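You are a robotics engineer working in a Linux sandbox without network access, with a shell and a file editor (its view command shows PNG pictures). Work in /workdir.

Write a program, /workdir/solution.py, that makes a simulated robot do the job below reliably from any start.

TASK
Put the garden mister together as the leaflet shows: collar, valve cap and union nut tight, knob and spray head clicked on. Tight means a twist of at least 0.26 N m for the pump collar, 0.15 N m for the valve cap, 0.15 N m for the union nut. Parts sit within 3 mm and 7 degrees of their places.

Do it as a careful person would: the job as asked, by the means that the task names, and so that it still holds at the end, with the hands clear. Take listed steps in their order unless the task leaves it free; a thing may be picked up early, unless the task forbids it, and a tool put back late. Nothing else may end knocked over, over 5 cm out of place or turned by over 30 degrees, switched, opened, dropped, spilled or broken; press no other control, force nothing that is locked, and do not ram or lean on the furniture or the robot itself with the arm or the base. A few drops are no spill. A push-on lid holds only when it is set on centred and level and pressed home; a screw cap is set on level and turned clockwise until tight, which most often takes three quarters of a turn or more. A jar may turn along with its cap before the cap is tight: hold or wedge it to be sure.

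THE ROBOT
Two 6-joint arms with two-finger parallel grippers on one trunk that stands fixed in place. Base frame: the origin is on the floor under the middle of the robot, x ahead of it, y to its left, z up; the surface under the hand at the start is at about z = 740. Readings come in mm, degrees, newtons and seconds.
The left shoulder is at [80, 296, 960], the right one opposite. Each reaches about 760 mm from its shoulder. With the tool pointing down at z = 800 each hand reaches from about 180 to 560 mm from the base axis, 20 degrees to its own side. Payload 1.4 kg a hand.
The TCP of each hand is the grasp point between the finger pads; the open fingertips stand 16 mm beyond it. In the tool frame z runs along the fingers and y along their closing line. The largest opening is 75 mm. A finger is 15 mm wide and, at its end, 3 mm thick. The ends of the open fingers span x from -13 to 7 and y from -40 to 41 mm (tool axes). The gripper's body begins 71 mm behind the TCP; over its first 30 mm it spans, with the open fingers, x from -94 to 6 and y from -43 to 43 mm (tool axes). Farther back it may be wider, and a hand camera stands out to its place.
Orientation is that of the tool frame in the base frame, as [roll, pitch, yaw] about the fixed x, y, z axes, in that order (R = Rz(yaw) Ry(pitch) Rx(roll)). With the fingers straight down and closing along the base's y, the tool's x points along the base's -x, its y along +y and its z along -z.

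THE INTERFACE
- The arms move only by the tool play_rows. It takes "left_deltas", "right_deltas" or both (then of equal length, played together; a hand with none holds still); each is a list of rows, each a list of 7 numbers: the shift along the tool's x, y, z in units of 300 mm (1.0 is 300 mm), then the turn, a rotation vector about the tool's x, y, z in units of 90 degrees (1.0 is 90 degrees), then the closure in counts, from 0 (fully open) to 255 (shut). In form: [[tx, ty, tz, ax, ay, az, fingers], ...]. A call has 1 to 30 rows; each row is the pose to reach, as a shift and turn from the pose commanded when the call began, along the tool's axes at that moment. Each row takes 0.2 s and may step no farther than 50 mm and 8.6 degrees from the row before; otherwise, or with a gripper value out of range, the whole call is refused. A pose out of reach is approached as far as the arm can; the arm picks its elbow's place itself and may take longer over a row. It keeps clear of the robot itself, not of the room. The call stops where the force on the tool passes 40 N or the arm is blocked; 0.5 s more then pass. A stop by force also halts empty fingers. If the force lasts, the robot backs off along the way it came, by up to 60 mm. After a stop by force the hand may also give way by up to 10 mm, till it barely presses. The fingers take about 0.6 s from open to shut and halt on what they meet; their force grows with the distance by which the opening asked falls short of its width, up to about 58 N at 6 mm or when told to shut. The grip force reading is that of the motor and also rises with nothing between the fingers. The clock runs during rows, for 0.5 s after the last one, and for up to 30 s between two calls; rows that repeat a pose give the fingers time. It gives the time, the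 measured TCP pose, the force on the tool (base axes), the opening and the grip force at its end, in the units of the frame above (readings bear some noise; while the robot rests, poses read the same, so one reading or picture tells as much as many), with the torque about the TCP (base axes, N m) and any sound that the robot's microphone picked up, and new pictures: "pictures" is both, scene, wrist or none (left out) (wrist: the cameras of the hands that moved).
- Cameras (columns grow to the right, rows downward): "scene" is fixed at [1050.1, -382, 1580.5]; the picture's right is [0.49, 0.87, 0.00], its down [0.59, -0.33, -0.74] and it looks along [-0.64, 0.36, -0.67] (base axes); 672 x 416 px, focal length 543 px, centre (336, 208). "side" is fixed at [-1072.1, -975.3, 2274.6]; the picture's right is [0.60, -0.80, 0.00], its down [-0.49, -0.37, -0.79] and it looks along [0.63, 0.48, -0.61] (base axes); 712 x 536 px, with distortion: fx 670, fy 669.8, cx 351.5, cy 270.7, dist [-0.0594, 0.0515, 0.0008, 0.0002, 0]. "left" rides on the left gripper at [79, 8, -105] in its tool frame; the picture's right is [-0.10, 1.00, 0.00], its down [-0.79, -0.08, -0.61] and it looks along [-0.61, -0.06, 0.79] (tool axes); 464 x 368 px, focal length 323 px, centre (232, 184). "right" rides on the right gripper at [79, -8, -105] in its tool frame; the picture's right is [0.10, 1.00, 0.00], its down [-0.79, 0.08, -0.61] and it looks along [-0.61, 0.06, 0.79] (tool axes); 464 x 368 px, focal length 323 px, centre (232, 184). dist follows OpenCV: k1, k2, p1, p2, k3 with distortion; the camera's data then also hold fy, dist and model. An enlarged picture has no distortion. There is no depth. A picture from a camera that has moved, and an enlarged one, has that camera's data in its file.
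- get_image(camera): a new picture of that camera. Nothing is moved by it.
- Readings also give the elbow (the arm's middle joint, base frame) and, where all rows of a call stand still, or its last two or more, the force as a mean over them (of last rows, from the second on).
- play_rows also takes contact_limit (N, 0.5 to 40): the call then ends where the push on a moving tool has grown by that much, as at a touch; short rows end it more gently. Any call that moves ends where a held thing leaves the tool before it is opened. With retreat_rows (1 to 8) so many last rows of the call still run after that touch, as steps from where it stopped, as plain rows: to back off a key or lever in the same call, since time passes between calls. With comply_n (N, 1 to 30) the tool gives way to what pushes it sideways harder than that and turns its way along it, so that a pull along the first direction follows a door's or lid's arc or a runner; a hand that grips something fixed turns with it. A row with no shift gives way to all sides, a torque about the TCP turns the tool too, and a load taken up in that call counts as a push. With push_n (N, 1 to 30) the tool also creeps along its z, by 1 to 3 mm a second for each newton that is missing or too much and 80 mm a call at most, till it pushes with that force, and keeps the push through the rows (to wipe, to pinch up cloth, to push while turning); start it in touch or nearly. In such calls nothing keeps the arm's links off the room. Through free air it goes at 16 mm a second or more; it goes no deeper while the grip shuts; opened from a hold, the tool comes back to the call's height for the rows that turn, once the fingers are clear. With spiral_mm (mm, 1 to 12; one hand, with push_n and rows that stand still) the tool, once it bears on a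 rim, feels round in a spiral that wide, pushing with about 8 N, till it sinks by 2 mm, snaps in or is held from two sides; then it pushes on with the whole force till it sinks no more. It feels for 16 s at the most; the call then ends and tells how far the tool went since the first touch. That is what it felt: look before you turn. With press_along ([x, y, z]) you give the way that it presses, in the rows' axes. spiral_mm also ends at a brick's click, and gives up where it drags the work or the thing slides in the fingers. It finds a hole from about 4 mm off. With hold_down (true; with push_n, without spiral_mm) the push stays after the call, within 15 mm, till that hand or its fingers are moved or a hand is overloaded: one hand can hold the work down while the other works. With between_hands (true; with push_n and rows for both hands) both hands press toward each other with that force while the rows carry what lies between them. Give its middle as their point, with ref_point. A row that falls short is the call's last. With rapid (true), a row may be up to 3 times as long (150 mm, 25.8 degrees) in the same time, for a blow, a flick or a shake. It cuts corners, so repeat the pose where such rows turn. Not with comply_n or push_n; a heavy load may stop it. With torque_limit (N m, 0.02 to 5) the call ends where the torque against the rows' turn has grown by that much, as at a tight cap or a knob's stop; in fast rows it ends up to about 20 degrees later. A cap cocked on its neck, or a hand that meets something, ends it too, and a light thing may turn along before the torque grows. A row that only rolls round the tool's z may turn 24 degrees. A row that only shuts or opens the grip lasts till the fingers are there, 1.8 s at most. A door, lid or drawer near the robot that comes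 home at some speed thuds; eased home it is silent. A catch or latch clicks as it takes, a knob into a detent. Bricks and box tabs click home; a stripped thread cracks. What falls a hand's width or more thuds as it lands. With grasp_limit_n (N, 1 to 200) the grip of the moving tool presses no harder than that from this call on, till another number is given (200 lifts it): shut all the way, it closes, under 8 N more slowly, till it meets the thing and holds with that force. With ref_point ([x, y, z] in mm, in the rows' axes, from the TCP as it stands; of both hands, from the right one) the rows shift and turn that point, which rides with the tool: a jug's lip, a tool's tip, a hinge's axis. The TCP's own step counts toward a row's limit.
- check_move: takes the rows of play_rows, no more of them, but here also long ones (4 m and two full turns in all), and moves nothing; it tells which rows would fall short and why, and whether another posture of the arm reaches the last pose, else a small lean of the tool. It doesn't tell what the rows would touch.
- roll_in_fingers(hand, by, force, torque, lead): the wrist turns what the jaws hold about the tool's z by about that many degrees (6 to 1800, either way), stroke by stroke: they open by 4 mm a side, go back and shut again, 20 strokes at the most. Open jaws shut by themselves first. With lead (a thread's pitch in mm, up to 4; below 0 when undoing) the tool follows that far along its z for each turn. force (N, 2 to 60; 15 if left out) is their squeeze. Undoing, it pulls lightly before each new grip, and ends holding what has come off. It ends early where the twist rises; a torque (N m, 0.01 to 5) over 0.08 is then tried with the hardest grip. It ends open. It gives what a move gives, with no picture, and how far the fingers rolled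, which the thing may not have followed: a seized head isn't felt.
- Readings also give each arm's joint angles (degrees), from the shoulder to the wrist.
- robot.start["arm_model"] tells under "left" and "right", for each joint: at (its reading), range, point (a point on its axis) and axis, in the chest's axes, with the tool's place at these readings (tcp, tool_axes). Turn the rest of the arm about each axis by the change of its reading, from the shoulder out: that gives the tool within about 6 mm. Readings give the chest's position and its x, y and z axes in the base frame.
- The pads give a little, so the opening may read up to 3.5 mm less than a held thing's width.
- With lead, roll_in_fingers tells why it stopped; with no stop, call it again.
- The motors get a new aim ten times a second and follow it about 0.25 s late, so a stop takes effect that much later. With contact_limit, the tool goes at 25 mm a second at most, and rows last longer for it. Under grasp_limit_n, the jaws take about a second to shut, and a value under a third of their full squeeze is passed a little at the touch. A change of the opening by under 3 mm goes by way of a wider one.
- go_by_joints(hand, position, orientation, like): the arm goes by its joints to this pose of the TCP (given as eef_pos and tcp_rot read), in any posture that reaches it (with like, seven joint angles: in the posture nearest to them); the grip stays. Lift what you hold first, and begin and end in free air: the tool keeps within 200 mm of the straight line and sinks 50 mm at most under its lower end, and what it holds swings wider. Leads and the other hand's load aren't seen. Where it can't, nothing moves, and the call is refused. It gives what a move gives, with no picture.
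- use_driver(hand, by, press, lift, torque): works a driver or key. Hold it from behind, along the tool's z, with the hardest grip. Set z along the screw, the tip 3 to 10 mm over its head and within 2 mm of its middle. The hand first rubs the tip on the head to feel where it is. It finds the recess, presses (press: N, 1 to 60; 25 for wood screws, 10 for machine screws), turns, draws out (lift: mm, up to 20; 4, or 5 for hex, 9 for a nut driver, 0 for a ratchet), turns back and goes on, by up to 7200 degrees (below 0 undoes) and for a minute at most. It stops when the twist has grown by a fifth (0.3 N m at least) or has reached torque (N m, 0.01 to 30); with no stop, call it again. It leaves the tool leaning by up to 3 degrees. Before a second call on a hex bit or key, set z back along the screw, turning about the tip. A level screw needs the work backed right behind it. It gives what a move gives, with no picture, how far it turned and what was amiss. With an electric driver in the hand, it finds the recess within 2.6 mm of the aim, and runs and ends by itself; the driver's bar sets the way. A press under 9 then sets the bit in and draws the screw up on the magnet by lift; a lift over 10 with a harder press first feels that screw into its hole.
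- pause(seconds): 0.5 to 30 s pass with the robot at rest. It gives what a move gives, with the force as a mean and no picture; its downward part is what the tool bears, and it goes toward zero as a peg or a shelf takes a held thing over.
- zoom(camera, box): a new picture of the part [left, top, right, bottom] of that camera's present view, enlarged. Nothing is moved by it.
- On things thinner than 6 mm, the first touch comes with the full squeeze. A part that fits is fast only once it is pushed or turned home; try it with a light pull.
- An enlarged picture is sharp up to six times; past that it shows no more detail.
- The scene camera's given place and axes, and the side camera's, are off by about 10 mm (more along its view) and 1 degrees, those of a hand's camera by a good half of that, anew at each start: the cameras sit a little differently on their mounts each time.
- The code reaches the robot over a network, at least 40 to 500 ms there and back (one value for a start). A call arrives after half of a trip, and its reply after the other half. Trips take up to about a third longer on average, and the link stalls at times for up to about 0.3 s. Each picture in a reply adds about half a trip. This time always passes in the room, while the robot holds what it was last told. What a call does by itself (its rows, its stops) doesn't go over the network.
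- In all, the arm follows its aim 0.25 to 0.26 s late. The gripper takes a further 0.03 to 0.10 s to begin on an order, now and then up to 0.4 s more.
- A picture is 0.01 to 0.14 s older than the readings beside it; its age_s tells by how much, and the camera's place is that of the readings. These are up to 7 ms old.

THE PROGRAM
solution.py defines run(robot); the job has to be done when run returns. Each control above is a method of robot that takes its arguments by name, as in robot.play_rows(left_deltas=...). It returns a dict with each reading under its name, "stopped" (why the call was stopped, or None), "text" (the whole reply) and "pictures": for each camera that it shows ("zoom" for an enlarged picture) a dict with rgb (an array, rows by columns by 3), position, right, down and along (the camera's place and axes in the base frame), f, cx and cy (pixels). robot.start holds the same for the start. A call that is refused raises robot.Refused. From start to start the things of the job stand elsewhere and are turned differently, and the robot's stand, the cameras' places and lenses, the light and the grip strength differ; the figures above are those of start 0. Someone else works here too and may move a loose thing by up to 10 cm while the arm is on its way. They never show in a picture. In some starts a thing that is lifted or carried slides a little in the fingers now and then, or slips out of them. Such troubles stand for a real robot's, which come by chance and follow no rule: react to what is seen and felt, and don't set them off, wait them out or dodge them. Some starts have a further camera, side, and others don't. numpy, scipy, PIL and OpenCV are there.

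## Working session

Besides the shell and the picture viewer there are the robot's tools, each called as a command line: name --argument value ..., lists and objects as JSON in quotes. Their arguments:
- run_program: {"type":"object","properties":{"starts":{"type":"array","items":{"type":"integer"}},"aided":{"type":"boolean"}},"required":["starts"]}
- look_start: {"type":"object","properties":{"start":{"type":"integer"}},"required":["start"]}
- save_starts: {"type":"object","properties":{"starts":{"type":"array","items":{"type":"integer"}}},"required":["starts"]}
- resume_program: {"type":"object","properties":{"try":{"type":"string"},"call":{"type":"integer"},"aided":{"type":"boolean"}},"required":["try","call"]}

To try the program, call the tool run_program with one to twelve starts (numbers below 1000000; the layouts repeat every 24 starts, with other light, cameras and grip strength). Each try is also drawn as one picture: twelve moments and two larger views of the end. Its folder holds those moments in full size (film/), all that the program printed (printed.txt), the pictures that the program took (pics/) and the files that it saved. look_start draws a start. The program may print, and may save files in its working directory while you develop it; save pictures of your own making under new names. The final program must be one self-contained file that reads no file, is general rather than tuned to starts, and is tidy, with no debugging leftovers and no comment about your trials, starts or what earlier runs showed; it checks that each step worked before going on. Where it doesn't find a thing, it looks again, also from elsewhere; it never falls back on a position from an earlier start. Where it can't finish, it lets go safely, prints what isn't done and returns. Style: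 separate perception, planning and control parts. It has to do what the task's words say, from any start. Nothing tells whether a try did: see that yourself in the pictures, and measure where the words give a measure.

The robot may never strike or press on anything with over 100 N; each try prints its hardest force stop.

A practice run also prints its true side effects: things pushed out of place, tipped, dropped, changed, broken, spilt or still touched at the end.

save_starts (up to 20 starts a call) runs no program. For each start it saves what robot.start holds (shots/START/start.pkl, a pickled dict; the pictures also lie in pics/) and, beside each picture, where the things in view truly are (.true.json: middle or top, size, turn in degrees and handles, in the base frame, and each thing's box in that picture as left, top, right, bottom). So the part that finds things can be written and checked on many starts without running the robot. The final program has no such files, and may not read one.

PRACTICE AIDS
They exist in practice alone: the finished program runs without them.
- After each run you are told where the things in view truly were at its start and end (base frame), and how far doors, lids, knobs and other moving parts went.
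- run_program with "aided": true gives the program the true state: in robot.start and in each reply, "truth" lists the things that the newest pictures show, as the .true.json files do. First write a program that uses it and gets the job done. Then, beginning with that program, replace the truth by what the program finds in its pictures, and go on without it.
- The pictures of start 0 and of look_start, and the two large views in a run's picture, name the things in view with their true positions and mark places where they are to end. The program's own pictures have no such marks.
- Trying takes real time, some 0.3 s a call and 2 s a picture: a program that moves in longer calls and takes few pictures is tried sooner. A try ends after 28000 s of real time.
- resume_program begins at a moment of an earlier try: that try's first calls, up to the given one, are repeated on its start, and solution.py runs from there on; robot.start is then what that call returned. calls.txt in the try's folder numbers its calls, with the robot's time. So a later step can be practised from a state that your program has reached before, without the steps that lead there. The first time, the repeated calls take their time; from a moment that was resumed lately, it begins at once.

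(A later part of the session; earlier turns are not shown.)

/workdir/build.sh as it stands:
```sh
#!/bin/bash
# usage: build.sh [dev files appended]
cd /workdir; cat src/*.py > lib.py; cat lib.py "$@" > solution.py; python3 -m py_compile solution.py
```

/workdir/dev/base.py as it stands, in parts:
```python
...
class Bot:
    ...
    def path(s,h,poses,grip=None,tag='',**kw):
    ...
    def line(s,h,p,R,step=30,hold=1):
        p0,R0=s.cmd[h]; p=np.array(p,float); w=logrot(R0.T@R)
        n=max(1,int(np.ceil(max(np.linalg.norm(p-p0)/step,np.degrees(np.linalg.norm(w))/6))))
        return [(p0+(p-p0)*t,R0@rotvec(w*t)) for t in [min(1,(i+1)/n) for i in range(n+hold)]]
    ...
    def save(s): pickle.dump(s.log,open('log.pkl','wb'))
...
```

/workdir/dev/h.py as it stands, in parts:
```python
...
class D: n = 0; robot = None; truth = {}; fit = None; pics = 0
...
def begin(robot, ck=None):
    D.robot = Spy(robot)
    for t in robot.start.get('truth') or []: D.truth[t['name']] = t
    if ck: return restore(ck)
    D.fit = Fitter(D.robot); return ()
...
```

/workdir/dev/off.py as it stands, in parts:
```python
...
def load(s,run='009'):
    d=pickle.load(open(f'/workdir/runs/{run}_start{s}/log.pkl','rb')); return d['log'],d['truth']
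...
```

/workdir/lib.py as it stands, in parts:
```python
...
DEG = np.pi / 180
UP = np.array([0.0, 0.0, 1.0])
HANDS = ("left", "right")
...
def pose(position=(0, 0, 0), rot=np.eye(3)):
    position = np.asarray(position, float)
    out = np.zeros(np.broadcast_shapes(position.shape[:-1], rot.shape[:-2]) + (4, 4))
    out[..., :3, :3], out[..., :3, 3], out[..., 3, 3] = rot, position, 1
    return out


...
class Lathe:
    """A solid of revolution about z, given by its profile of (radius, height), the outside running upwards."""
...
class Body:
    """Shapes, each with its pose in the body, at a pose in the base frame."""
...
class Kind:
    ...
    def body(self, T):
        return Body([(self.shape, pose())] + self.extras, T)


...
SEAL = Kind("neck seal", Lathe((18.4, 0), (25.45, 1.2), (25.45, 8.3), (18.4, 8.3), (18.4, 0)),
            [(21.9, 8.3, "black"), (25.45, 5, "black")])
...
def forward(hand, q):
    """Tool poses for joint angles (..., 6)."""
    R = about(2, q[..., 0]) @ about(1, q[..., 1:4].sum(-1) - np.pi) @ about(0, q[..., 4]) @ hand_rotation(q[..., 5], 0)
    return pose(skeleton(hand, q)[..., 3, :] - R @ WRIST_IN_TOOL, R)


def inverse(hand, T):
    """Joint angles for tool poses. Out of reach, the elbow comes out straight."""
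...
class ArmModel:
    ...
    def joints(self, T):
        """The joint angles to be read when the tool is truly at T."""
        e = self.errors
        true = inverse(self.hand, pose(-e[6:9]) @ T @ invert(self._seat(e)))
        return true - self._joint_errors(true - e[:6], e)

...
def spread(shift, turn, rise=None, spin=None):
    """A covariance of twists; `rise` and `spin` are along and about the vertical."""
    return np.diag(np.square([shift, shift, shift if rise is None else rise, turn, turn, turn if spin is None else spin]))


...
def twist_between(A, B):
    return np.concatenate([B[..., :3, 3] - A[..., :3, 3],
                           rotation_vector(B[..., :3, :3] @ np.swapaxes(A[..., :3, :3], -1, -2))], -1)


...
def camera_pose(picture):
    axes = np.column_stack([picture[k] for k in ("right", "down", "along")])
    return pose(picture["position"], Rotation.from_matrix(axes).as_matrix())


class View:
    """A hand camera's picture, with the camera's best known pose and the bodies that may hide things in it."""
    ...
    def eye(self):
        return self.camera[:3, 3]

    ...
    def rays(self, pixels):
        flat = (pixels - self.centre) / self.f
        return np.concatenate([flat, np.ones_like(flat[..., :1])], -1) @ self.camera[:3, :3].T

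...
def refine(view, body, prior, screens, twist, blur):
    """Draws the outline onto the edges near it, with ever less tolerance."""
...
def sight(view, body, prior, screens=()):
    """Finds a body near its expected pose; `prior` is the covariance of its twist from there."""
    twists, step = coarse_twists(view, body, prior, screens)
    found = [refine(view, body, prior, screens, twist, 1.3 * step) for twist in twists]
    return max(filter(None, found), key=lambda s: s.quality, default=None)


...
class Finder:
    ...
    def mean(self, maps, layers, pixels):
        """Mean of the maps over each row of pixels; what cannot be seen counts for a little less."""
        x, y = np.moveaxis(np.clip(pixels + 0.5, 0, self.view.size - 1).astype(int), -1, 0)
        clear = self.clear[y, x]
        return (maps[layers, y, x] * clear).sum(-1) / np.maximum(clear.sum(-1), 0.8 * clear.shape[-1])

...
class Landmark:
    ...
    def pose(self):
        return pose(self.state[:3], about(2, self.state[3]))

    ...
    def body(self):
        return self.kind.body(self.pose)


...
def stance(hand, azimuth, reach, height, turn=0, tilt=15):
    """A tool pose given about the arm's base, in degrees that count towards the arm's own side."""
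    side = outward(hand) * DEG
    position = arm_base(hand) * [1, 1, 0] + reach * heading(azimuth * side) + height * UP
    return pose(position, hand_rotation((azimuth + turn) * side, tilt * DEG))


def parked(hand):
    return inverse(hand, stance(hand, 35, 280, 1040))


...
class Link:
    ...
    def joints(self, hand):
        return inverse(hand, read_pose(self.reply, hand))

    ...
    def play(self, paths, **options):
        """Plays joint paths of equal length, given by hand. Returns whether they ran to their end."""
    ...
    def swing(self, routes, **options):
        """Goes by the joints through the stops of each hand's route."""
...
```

```bash
cd /workdir && python3 -c "
import pickle,numpy as np
np.set_printoptions(suppress=True,precision=2,linewidth=200)
d=pickle.load(open('runs/020_start2/k.pkl','rb'))
for h,dq,t in d[:14]: print(np.degrees(dq),t)
"
```

```text
[-0.08  0.36  0.46  2.81 -0.48  0.07] [ 0.03  2.51  0.52  0.49 -0.01  0.01]
[ 0.07  0.6   0.59  5.37 -0.82 -0.01] [ 0.05  4.68  0.98  1.03 -0.07 -0.03]
[-0.4   0.43  0.74  9.06 -0.52  0.06] [ 0.21  6.49  1.33  1.59 -0.02 -0.02]
[-0.11  0.32  0.75  6.55 -0.56  0.06] [ 0.12  4.87  1.61  1.38 -0.06  0.07]
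[-0.24  0.6   0.88 13.23 -0.97  0.2 ] [ 0.22  6.51  4.28  2.91 -0.02  0.02]
[-0.01  0.51  0.8  10.23 -0.12 -0.5 ] [ 0.23  4.66  3.18  2.08  0.01 -0.11]
[-0.43  0.33  0.8   9.93 -5.52  1.42] [-1.62  5.66  3.46  2.32 -1.01  0.2 ]
[-0.3   0.43  0.9  10.05 -0.33  0.37] [ 0.63  5.36  2.94  2.07  0.19 -0.05]
[-0.28  0.35  0.76 10.5  -1.96 -0.2 ] [-0.3   4.9   3.01  2.06 -0.25  0.01]
[-0.15  0.65  0.9  13.17 -1.29  0.38] [-0.12  5.94  3.43  2.48 -0.2   0.02]
[-0.35 -0.04  0.52  7.2  -0.74  0.21] [-0.1   2.43  2.35  1.32 -0.08 -0.  ]
[-0.09 -0.45  0.13  2.07 -0.68  0.01] [0.09 0.27 0.27 0.16 0.03 0.  ]
[-0.03  1.54  0.11  0.55  1.32  0.02] [-0.98  8.55  3.01 -0.5   0.16 -0.08]
[-0.1   2.4   0.04  1.55  1.93 -0.21] [-1.73 12.92  5.19 -0.2   0.16 -0.03]
```

```bash
cd /workdir && cat > dev/x5.py <<'EOF'
@guarded
def run(robot):
    begin(robot); f=D.fit; link,scene=f.link,f.scene; data=[]; rng=np.random.default_rng(1)
    for h in HANDS:
        T=stance(h,10,400,1000,0,30); q=inverse(h,T)
        link.reply=D.robot.go_by_joints(hand=h,position=T[:3,3].tolist(),orientation=Rotation.from_matrix(T[:3,:3]).as_euler('xyz',degrees=True).tolist()); link.aims[h]=q
        for place in ((10,400,1000,0,30),(-15,520,950,-40,50),(0,330,930,40,15)):
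            T=stance(h,*place); link.swing({h:[inverse(h,T)]})
            for k in range(16):
                q0,a0=link.joints(h),link.aims[h]
                q=a0+rng.normal(0,1,6)*[.5,.5,.5,1.2,1.2,1.2]*DEG*(1 if k%2 else .5)
                link.play({h:np.array([a0+(q-a0)*t for t in (.3,.7,1,1)])})
                data.append((h,a0,q0,q,link.joints(h),np.r_[link.reply[h+'_force'],link.reply[h+'_wrist_torque']]))
        link.swing({h:[parked(h)]})
    pickle.dump(data,open('k.pkl','wb'))
EOF
./build.sh dev/h.py dev/x5.py
```

```text
(no output)
```

run_program --starts '[0,5,7]' --aided true

```text
start 0: the program ran to its end; ended at 198 s after 106 calls; force stops 0; side effects: none; picture: runs/021_start0/film.png
truly, at the start (base frame, mm): garden mister tank middle [437.0, 165.0, 811.0], turned 14.0 degrees; neck seal middle [398.0, 380.0, 748.0], turned -152.0 degrees; pump barrel middle [611.0, 451.0, 794.0], turned -40.0 degrees; pump plunger middle [537.0, 342.0, 811.0], turned -30.0 degrees; guide bush middle [649.0, 89.0, 752.0], turned -76.0 degrees; valve pin middle [339.0, -218.0, 763.0], turned -21.0 degrees; valve spring middle [337.0, -287.0, 754.0], turned -162.0 degrees; dip tube middle [575.0, -157.0, 802.0], turned -88.0 degrees; riser pipe middle [519.0, -6.0, 777.0], turned -99.0 degrees; pump collar middle [368.0, 455.0, 759.0], turned -85.0 degrees; pump knob middle [404.0, 289.0, 759.0], turned -97.0 degrees; valve cap middle [364.0, 27.0, 751.0], turned -81.0 degrees; union nut middle [506.0, -314.0, 757.0], turned 148.0 degrees; spray head middle [460.0, -218.0, 759.0], turned 119.0 degrees; parts tray middle [477.0, 408.0, 746.0], turned -85.0 degrees; parts tray middle [478.0, -231.0, 757.0], turned -88.0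 degrees
truly, at the end (base frame, mm): garden mister tank middle [437.0, 165.0, 811.0], turned 14.0 degrees; neck seal middle [398.0, 380.0, 748.0], turned -152.0 degrees; pump barrel middle [611.0, 451.0, 794.0], turned -40.0 degrees; pump plunger middle [537.0, 342.0, 811.0], turned -30.0 degrees; guide bush middle [649.0, 89.0, 752.0], turned -76.0 degrees; valve pin middle [339.0, -218.0, 763.0], turned -21.0 degrees; valve spring middle [337.0, -287.0, 754.0], turned -162.0 degrees; dip tube middle [575.0, -157.0, 802.0], turned -88.0 degrees; riser pipe middle [519.0, -6.0, 777.0], turned -99.0 degrees; pump collar middle [368.0, 455.0, 759.0], turned -85.0 degrees; pump knob middle [404.0, 289.0, 759.0], turned -97.0 degrees; valve cap middle [364.0, 27.0, 751.0], turned -81.0 degrees; union nut middle [506.0, -314.0, 757.0], turned 148.0 degrees; spray head middle [460.0, -218.0, 759.0], turned 119.0 degrees; parts tray middle [477.0, 408.0, 746.0], turned -85.0 degrees; parts tray middle [478.0, -231.0, 757.0], turned -88.0 degrees

start 5: the program ran to its end; ended at 169 s after 106 calls; force stops 0; side effects: none; picture: runs/021_start5/film.png
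truly, at the start (base frame, mm): garden mister tank middle [552.0, -38.0, 811.0], turned 74.0 degrees; neck seal middle [337.0, 277.0, 748.0], turned -16.0 degrees; pump barrel middle [615.0, 220.0, 794.0], turned -152.0 degrees; pump plunger middle [456.0, 299.0, 811.0], turned 176.0 degrees; guide bush middle [394.0, 22.0, 752.0], turned -152.0 degrees; valve pin middle [643.0, -506.0, 759.0], turned -40.0 degrees; valve spring middle [291.0, -270.0, 750.0], turned -66.0 degrees; dip tube middle [585.0, -270.0, 802.0], turned -90.0 degrees; riser pipe middle [469.0, -223.0, 781.0], turned -166.0 degrees; pump collar middle [515.0, 393.0, 759.0], turned 64.0 degrees; pump knob middle [461.0, 188.0, 759.0], turned -16.0 degrees; valve cap middle [378.0, -52.0, 751.0], turned -44.0 degrees; union nut middle [548.0, -324.0, 757.0], turned 173.0 degrees; spray head middle [406.0, -397.0, 759.0], turned 117.0 degrees; parts tray middle [485.0, -340.0, 757.0], turned -90.0 degrees; parts tray middle [473.0, 297.0, 746.0], turned -90.0 degrees
truly, at the end (base frame, mm): garden mister tank middle [552.0, -38.0, 811.0], turned 74.0 degrees; neck seal middle [337.0, 277.0, 748.0], turned -16.0 degrees; pump barrel middle [615.0, 220.0, 794.0], turned -152.0 degrees; pump plunger middle [456.0, 299.0, 811.0], turned 176.0 degrees; guide bush middle [394.0, 22.0, 752.0], turned -152.0 degrees; valve pin middle [643.0, -506.0, 759.0], turned -40.0 degrees; valve spring middle [291.0, -270.0, 750.0], turned -66.0 degrees; dip tube middle [585.0, -270.0, 802.0], turned -90.0 degrees; riser pipe middle [469.0, -223.0, 781.0], turned -166.0 degrees; pump collar middle [515.0, 393.0, 759.0], turned 64.0 degrees; pump knob middle [461.0, 188.0, 759.0], turned -16.0 degrees;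 valve cap middle [378.0, -52.0, 751.0], turned -44.0 degrees; union nut middle [548.0, -324.0, 757.0], turned 173.0 degrees; spray head middle [406.0, -397.0, 759.0], turned 117.0 degrees; parts tray middle [485.0, -340.0, 757.0], turned -90.0 degrees; parts tray middle [473.0, 297.0, 746.0], turned -90.0 degrees

start 7: the program ran to its end; ended at 176 s after 106 calls; force stops 0; side effects: none; picture: runs/021_start7/film.png
truly, at the start (base frame, mm): garden mister tank middle [532.0, 22.0, 811.0], turned -172.0 degrees; neck seal middle [329.0, 62.0, 744.0], turned -148.0 degrees; pump barrel middle [587.0, 220.0, 790.0], turned 3.0 degrees; pump plunger middle [299.0, 196.0, 808.0], turned -19.0 degrees; guide bush middle [492.0, 504.0, 756.0], turned -39.0 degrees; valve pin middle [374.0, -330.0, 763.0], turned -33.0 degrees; valve spring middle [439.0, -417.0, 750.0], turned 93.0 degrees; dip tube middle [574.0, -152.0, 802.0], turned -88.0 degrees; riser pipe middle [305.0, -15.0, 777.0], turned 80.0 degrees; pump collar middle [366.0, 427.0, 759.0], turned -111.0 degrees; pump knob middle [570.0, 523.0, 759.0], turned 13.0 degrees; valve cap middle [561.0, -251.0, 755.0], turned 95.0 degrees; union nut middle [539.0, -325.0, 757.0], turned -168.0 degrees; spray head middle [448.0, -324.0, 759.0], turned 116.0 degrees; parts tray middle [482.0, 405.0, 746.0], turned -88.0 degrees; parts tray middle [476.0, -226.0, 757.0], turned -88.0 degrees
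truly, at the end (base frame, mm): garden mister tank middle [532.0, 22.0, 811.0], turned -172.0 degrees; neck seal middle [329.0, 62.0, 744.0], turned -148.0 degrees; pump barrel middle [587.0, 220.0, 790.0], turned 3.0 degrees; pump plunger middle [299.0, 196.0, 808.0], turned -19.0 degrees; guide bush middle [492.0, 504.0, 756.0], turned -39.0 degrees; valve pin middle [374.0, -330.0, 763.0], turned -33.0 degrees; valve spring middle [439.0, -417.0, 750.0], turned 93.0 degrees; dip tube middle [574.0, -152.0, 802.0], turned -88.0 degrees; riser pipe middle [305.0, -15.0, 777.0], turned 80.0 degrees; pump collar middle [366.0, 427.0, 759.0], turned -111.0 degrees; pump knob middle [570.0, 523.0, 759.0], turned 13.0 degrees; valve cap middle [561.0, -251.0, 755.0], turned 95.0 degrees; union nut middle [539.0, -325.0, 757.0], turned -168.0 degrees; spray head middle [448.0, -324.0, 759.0], turned 116.0 degrees; parts tray middle [482.0, 405.0, 746.0], turned -88.0 degrees; parts tray middle [476.0, -226.0, 757.0], turned -88.0 degrees
```

```bash
cd /workdir && cat runs/021_start*/log.txt | cut -c1-200| head; cat > tmp/t13.py <<'EOF'
import pickle,numpy as np
from PIL import Image, ImageDraw
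W=200; im=Image.new('RGB',(6*W,3*W),'white'); dr=ImageDraw.Draw(im)
for r,s in enumerate((0,5,7)):
    d=pickle.load(open(f'runs/021_start{s}/k.pkl','rb'))
    for j in range(6):
        cx,cy=j*W+W//2,r*W+W//2; dr.line([cx-95,cy,cx+95,cy],'gray'); dr.line([cx,cy-95,cx,cy+95],'gray'); dr.text((cx-95,cy-95),f's{s} J{j+1}','black')
        for k in (-1,-.5,.5,1): dr.line([cx-4,cy-k*80,cx+4,cy-k*80],'gray')
        for i,(h,a0,q0,a,q,w) in enumerate(d):
            x=np.degrees(q-q0)[j]; y=np.degrees(a-q)[j]; X,Y=cx+np.clip(x*50,-95,95),cy-y*80
            dr.ellipse([X-2,Y-2,X+2,Y+2],fill=['red','orange','brown','blue','cyan','green'][i//16])
im.save('tmp/v.png')
EOF
rm -f tmp/v.png; python3 tmp/t13.py
```

```text
(no output)
```

View /workdir/tmp/v.png

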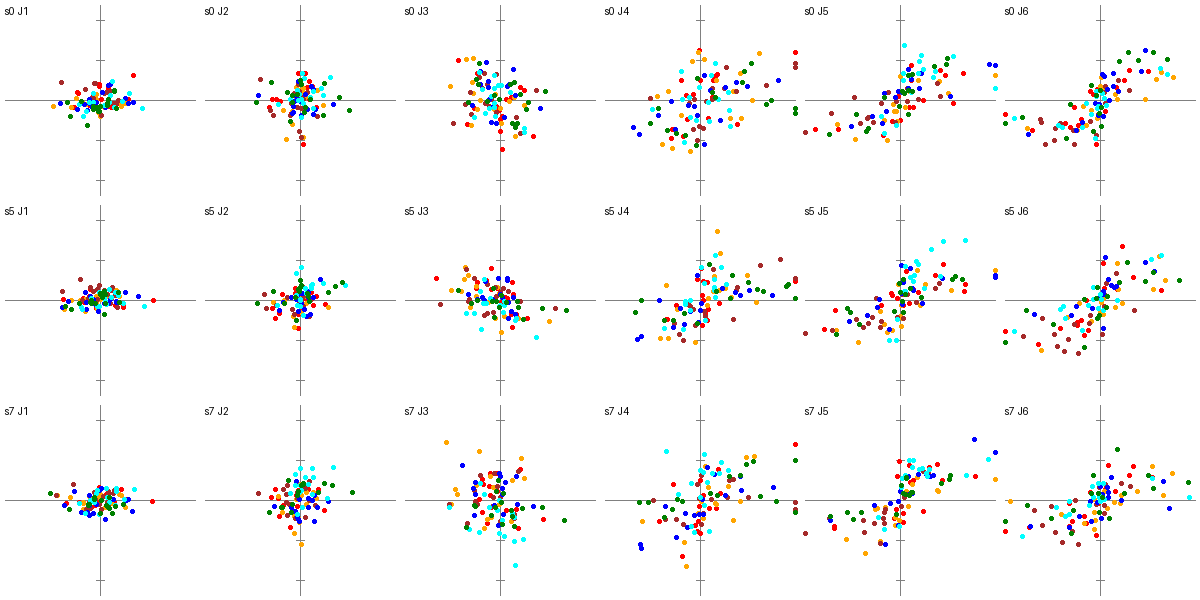

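```bash
cd /workdir && cat > tmp/t14.py <<'EOF'
import pickle,sys; sys.path.insert(0,'.')
from lib import *
np.set_printoptions(suppress=True,precision=2,linewidth=200)
for s in (0,5,7):
    d=pickle.load(open(f'runs/021_start{s}/k.pkl','rb'))
    E=np.array([twist_between(forward(h,a),forward(h,q)) for h,a0,q0,a,q,w in d]); M=np.array([twist_between(forward(h,a0),forward(h,a)) for h,a0,q0,a,q,w in d])
    W=np.array([x[-1] for x in d])
    print(s,'mean',E[:,:3].mean(0),'sd',E[:,:3].std(0),'slope',[round(np.polyfit(np.sign(M[:,i]),E[:,i],1)[0],2) for i in range(3)],'Wsd',W.std(0))
    print('  groups',E[:,:3].reshape(6,16,3).mean(1).round(1).tolist(), E[:,:3].reshape(6,16,3).std(1).mean(0))
EOF
python3 tmp/t14.py | sed 's/np.float64//g'
```

```text
0 mean [ 0.04  0.02 -0.15] sd [0.86 0.89 0.89] slope [(-0.46), (-0.48), (-0.46)] Wsd [1.31 0.53 0.67 0.02 0.02 0.02]
  groups [[-0.2, -0.3, -0.4], [0.4, 0.7, -0.6], [0.1, -0.1, -0.4], [-0.0, -0.1, 0.1], [0.1, -0.4, 0.1], [-0.1, 0.3, 0.2]] [0.82 0.81 0.79]
5 mean [ 0.11 -0.07 -0.01] sd [0.76 0.68 0.75] slope [(-0.47), (-0.42), (-0.38)] Wsd [1.2  0.52 0.7  0.02 0.02 0.02]
  groups [[0.3, -0.1, -0.1], [0.4, 0.3, -0.2], [0.2, -0.2, -0.0], [-0.2, 0.0, 0.0], [0.1, -0.5, -0.0], [-0.0, -0.0, 0.2]] [0.72 0.64 0.7 ]
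7 mean [ 0.03 -0.09 -0.06] sd [0.9  0.86 0.86] slope [(-0.49), (-0.51), (-0.37)] Wsd [1.19 0.53 0.61 0.02 0.02 0.02]
  groups [[-0.1, -0.3, 0.1], [0.5, 0.2, -0.1], [0.0, 0.2, 0.1], [0.0, -0.0, -0.2], [-0.1, -0.8, -0.1], [-0.1, 0.1, -0.2]] [0.88 0.77 0.81]
```

```bash
cd /workdir
ls runs/013_start2/pics | tail -3; rm -f tmp/v.png; python3 - <<'EOF'
import glob,cv2,numpy as np
a=cv2.imread(sorted(glob.glob('/workdir/runs/013_start2/ov/0247*'))[0])
f=sorted(glob.glob('/workdir/runs/013_start2/pics/*zoom*.png'))[-1]; b=cv2.imread(f)[::-1,::-1]
b=(255*(b/255.)**0.5).astype(np.uint8)
cv2.imwrite('/workdir/tmp/v.png',np.hstack([a,b]))
EOF
cat src/e_detect.py | sed -n 1,110p
```

```text
276_zoom.png
279_zoom.json
279_zoom.png
# ======================================================================================
# Perception: finding parts that stand on the table
# ======================================================================================

WORK_AREA = np.array([[230, -680], [900, 680]])
COLOURS = ("red", "orange", "brass", "green", "white", "black", "steel")


def foot_level(kind):
    """The tank stands on the table, a loose part either there or in a tray."""
    return TABLE_Z if kind is TANK else (TABLE_Z + TRAY_Z) / 2


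def ramp(value, zero, one):
    return np.clip((value - zero) / (one - zero), 0, 1)


def colour_maps(view):
    """For each colour, how well each pixel fits it."""
    red, green, blue = np.log(view.image + 8).transpose(2, 0, 1)
    warm, cool = red - green, blue - green
    light = np.maximum(np.maximum(red, green), blue)
    around = cv2.medianBlur(np.uint8(light * 45), 61) / np.float32(45)
    neutral = ramp(abs(warm - 0.05), 0.4, 0.2) * ramp(abs(cool + 0.03), 0.4, 0.22)
    glitter = np.sqrt(cv2.GaussianBlur((light - cv2.GaussianBlur(light, (0, 0), 2)) ** 2, (0, 0), 2))
    return np.stack([
        ramp(warm, 0.35, 0.7) * ramp(cool, -0.7, -0.4),
        ramp(cool, -0.45, -0.8) * ramp(warm, -0.05, 0.1),
        ramp(cool - 0.3 * warm, -0.15, -0.55) * ramp(warm, -0.3, -0.1),
        ramp(warm + 1.5 * cool, -0.25, -0.6) * ramp(warm, -0.15, -0.35),
        neutral * ramp(light - around, -0.7, -0.2),
        ramp(light - around, -0.05, -0.45) * ramp(abs(warm), 0.55, 0.3) * ramp(abs(cool), 0.55, 0.3),
        ramp(glitter, 0.04, 0.14) * ramp(warm, 0.5, 0.25) * ramp(cool, -0.5, -0.25)])


@lru_cache(maxsize=None)
def template(kind, elevation_deg):
    """Points on the edges, on the faces and around a part's round shape, as seen from +x at that elevation."""
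    elevation = elevation_deg * DEG
    eye = kind.centre + 350 * np.array([np.cos(elevation), 0, np.sin(elevation)])
    body = Body([(kind.shape, pose())], pose())
    points, tangents = body.outline(eye, 2)
    keep = np.linspace(0, len(points) - 1, 70).astype(int)
    angles = (np.arange(8) + 0.5) * np.pi / 4
    spots = np.concatenate([r * heading(angles) + z * UP for r, z, _ in kind.colours])
    colours = np.repeat([COLOURS.index(c) for _, _, c in kind.colours], len(angles))
    seen = ~body.blocks(eye, spots)
    aside = unit(np.cross(tangents, eye - points))
    around = np.concatenate([points + side * 6 * aside for side in (-1, 1)])
    for shift in (0, 4, -4):
        around = around[~body.blocks(eye, 2 * (around + shift * unit(around - kind.centre)) - eye)]
    around = around[np.linspace(0, len(around) - 1, 24).astype(int)]
    return points[keep], tangents[keep], spots[seen], colours[seen], around


class Finder:
    """Scores places on the table by how well a part there would explain a picture's edges and colours."""

    def __init__(self, view):
        self.view, self.colours, self.edges = view, colour_maps(view), view.widened_edge_maps(3)
        self.clutter = self.edges.mean(0, keepdims=True)
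        pixels = np.stack(np.meshgrid(*(np.arange(1.0, n, 2) for n in view.size)), -1)
        self.pixels = pixels.reshape(-1, 2)
        coarse = pixels[1::2, 1::2]
        clear = view.shows(view.eye + 260 * view.rays(coarse.reshape(-1, 2))).reshape(coarse.shape[:2])
        self.clear = cv2.resize(np.uint8(clear), tuple(view.size), interpolation=cv2.INTER_NEAREST)

    def mean(self, maps, layers, pixels):
        """Mean of the maps over each row of pixels; what cannot be seen counts for a little less."""
        x, y = np.moveaxis(np.clip(pixels + 0.5, 0, self.view.size - 1).astype(int), -1, 0)
        clear = self.clear[y, x]
        return (maps[layers, y, x] * clear).sum(-1) / np.maximum(clear.sum(-1), 0.8 * clear.shape[-1])

    def score(self, kind, feet):
        view, scores = self.view, np.zeros(len(feet))
        to_eye = unit(view.eye - feet - kind.centre)
        poses = pose(feet, about(2, bearing(to_eye)))
        elevations = np.rint(np.arcsin(to_eye[:, 2]) / DEG / 8).astype(int) * 8
        for elevation in np.unique(elevations):
            points, tangents, spots, colours, around = template(kind, elevation)
            group = np.flatnonzero(elevations == elevation)
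            colour = self.mean(self.colours, colours, view.project(apply(poses[group], spots)))
            group, colour = group[colour > 0.3], colour[colour > 0.3]
            pixels, ahead = (view.project(apply(poses[group], p)) for p in (points, points + tangents))
            edges = self.mean(self.edges, direction_bins(ahead - pixels), pixels)
            pixels = view.project(apply(poses[group], around))
            if kind.colours[0][2] != "white":
                colour -= 0.6 * self.mean(self.colours, colours[0], pixels)
            scores[group] = np.sqrt(np.maximum(colour, 0)) * (edges - 0.5 * self.mean(self.clutter, 0, pixels))
        return scores

    def best_turn(self, kind, foot):
        """The pose and score of a part that is not round, turned so that its extras and marks fit best."""
        view = self.view
        poses = pose(foot, about(2, np.arange(0, 360, 3) * DEG))
        spots = np.array([m[:3] for m in kind.marks], float)
        colours = np.array([COLOURS.index(m[3]) for m in kind.marks])
        scores = sum(self.mean(self.colours, c, view.project(apply(poses, spots[colours == c])))
                     for c in np.unique(colours)) / 4
        for i in np.flatnonzero(scores > 0.5 * scores.max()):
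            points, tangents = Body(kind.extras, poses[i]).outline(view.eye, 5)
            pixels = view.project(points)
            scores[i] += self.mean(self.edges, direction_bins(view.project(points + tangents) - pixels), pixels)
        return poses[scores.argmax()], scores.max()

    def find(self, kind, near=None, within=np.inf, count=3):
        """The best places as (score, pose)."""
        view, foot_z = self.view, foot_level(kind)
        rays = view.rays(self.pixels)
        depth = (foot_z + kind.centre[2] - view.eye[2]) / np.minimum(rays[:, 2], -1e-3)
```

View /workdir/tmp/v.png

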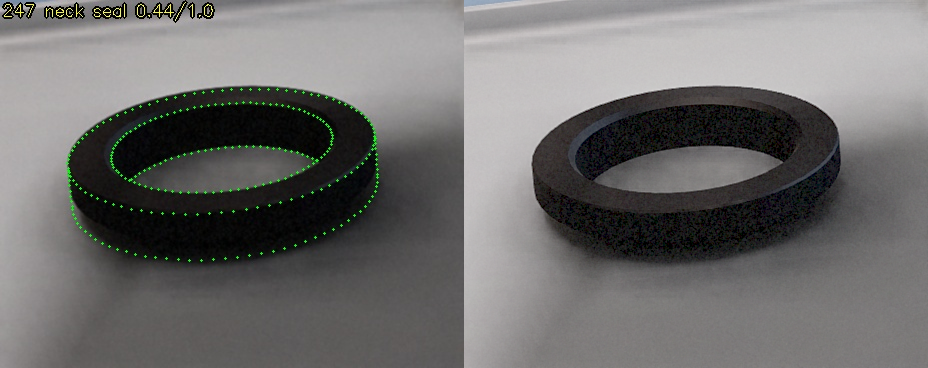

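```bash
cd /workdir && sed -n 110,165p src/e_detect.py; cat > tmp/t15.py <<'EOF'
import sys,json,glob; sys.path.insert(0,'.')
from lib import *
from PIL import Image
f='runs/013_start2/pics/279_zoom'; p=json.load(open(f+'.json')); p={k:np.array(v) if isinstance(v,list) else v for k,v in p.items()}; p['rgb']=np.array(Image.open(f+'.png').convert('RGB'))
if 'f' not in p: print(p.keys())
v=View(p,'left',None,camera_pose(p)); r=v.rays(np.array([463-222.,367-175])); T=pose(v.eye+r*(748-v.eye[2])/r[2]-4*UP)
T=pose(v.eye+r*(v.f*50.9/308)-4*UP)
T=sight(v,SEAL.body(T),spread(3,2*DEG,spin=1e-3)).pose
res=[]
for zb in (2.5,3,3.5,4):
  for top in (8.3,8.8,9.2):
    for bore in (18.2,18.5,18.8):
      for ch in (1.0,1.4):
        k=Lathe((bore,0),(19.8,0),(19.8,zb),(25.45,zb),(25.45,top),(bore+ch,top),(bore,top-ch),(bore,0))
        s=refine(v,Body([(k,pose())],T),spread(2,1*DEG,spin=1e-3),(),np.zeros(6),3); res.append((round(s.quality,3),zb,top,bore,ch))
for r in sorted(res)[::-1][:8]: print(r)
EOF
python3 tmp/t15.py | sed 's/np.float64//g'
```

```text
        depth = (foot_z + kind.centre[2] - view.eye[2]) / np.minimum(rays[:, 2], -1e-3)
        feet = view.eye + depth[:, None] * rays - kind.centre
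        keep = (depth > 60) & (depth < 650) & ((feet[:, :2] > WORK_AREA[0]) & (feet[:, :2] < WORK_AREA[1])).all(1)
        if near is not None:
            keep &= np.linalg.norm(feet[:, :2] - near[:2], axis=1) < within
        feet = feet[keep]
        scores, found = self.score(kind, feet), []
        while len(found) < count and scores.max(initial=0) > 0.2:
            score, foot = scores.max(), feet[scores.argmax()]
            T, turn_score = self.best_turn(kind, foot) if kind.marks else (pose(foot), score)
            found.append((np.sqrt(score * turn_score), T))
            scores[np.linalg.norm(feet - foot, axis=1) < 2 * kind.radius] = 0
        return sorted(found, key=lambda f: -f[0])


TRAY_SIZE, TRAY_RIM_Z = np.array([330.0, 260.0]), 753.0
LEAFLET_WIDTH = 420.0
LEAFLET = Block([(x, side * LEAFLET_WIDTH / 2, z) for side in (-1, 1) for x, z in ((0, 0), (185, 236), (185, 0))])


def find_furniture(finders, tank):
    """Poses of the two trays and of the leaflet's lower edge, from where the table's blue is covered."""
    cell = 3.0
    x, y = np.meshgrid(np.arange(100, 1000, cell), np.arange(-780, 780, cell), indexing="ij")
    ground = np.stack([x, y, np.full_like(x, 747)], -1)
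    blueness = {hand: np.full(x.shape, np.nan) for hand in HANDS}
    for finder in finders:
        view = finder.view
        pixels = view.project(ground).astype(np.float32)
        seen = (cv2.remap(finder.clear, pixels, None, cv2.INTER_NEAREST) > 0) & (unit(view.eye - ground)[..., 2] > 0.45)
        colour = np.log(cv2.remap(view.image, pixels, None, cv2.INTER_LINEAR) + 8)
        blueness[view.hand][seen] = np.fmax(blueness[view.hand], colour[..., 2] - colour[..., 0])[seen]
    covered = np.fmin(*(2 * ramp(b - np.nanpercentile(b[(x > 330) & (abs(y) < 560)], 70), -0.15, -0.4) - 1
                        for b in blueness.values()))
    covered = np.nan_to_num(covered).astype(np.float32)

    def best_place(half_size, allowed, open_back=False):
        found = []
        offsets = np.stack(np.meshgrid(*[np.arange(-85, 86) * cell] * 2, indexing="ij"), -1)
        for yaw in np.arange(-16, 17) * DEG:
            local = offsets @ about(2, yaw)[:2, :2]
            outside = (abs(local) - half_size).max(-1)
            kernel = -np.sign(outside) * (abs(outside) < 18) * (local[..., 0] < (0 if open_back else np.inf))
            scores = np.where(allowed, cv2.filter2D(covered, -1, np.float32(kernel), borderType=cv2.BORDER_CONSTANT), -1e9)
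            found.append((scores.max(), pose([x.flat[scores.argmax()], y.flat[scores.argmax()], TABLE_Z], about(2, yaw))))
        return max(found, key=lambda f: f[0])[1]

    trays = [best_place(TRAY_SIZE / 2, (side * (y - tank[1]) > 150) & (x < 700)) for side in (1, -1)]
    leaflet = best_place([50, LEAFLET_WIDTH / 2], (x > tank[0] + 130) & (abs(y - tank[1]) < 200), open_back=True)
    return trays, leaflet @ pose([-50, 0, 0])


((0.63), 4, 8.8, 18.5, 1.0)
((0.617), 2.5, 8.8, 18.5, 1.0)
((0.613), 3, 8.8, 18.5, 1.0)
((0.604), 4, 9.2, 18.8, 1.0)
((0.6), 3, 9.2, 18.8, 1.0)
((0.6), 2.5, 9.2, 18.8, 1.0)
((0.599), 3.5, 8.8, 18.5, 1.0)
((0.591), 3.5, 9.2, 18.8, 1.0)
```

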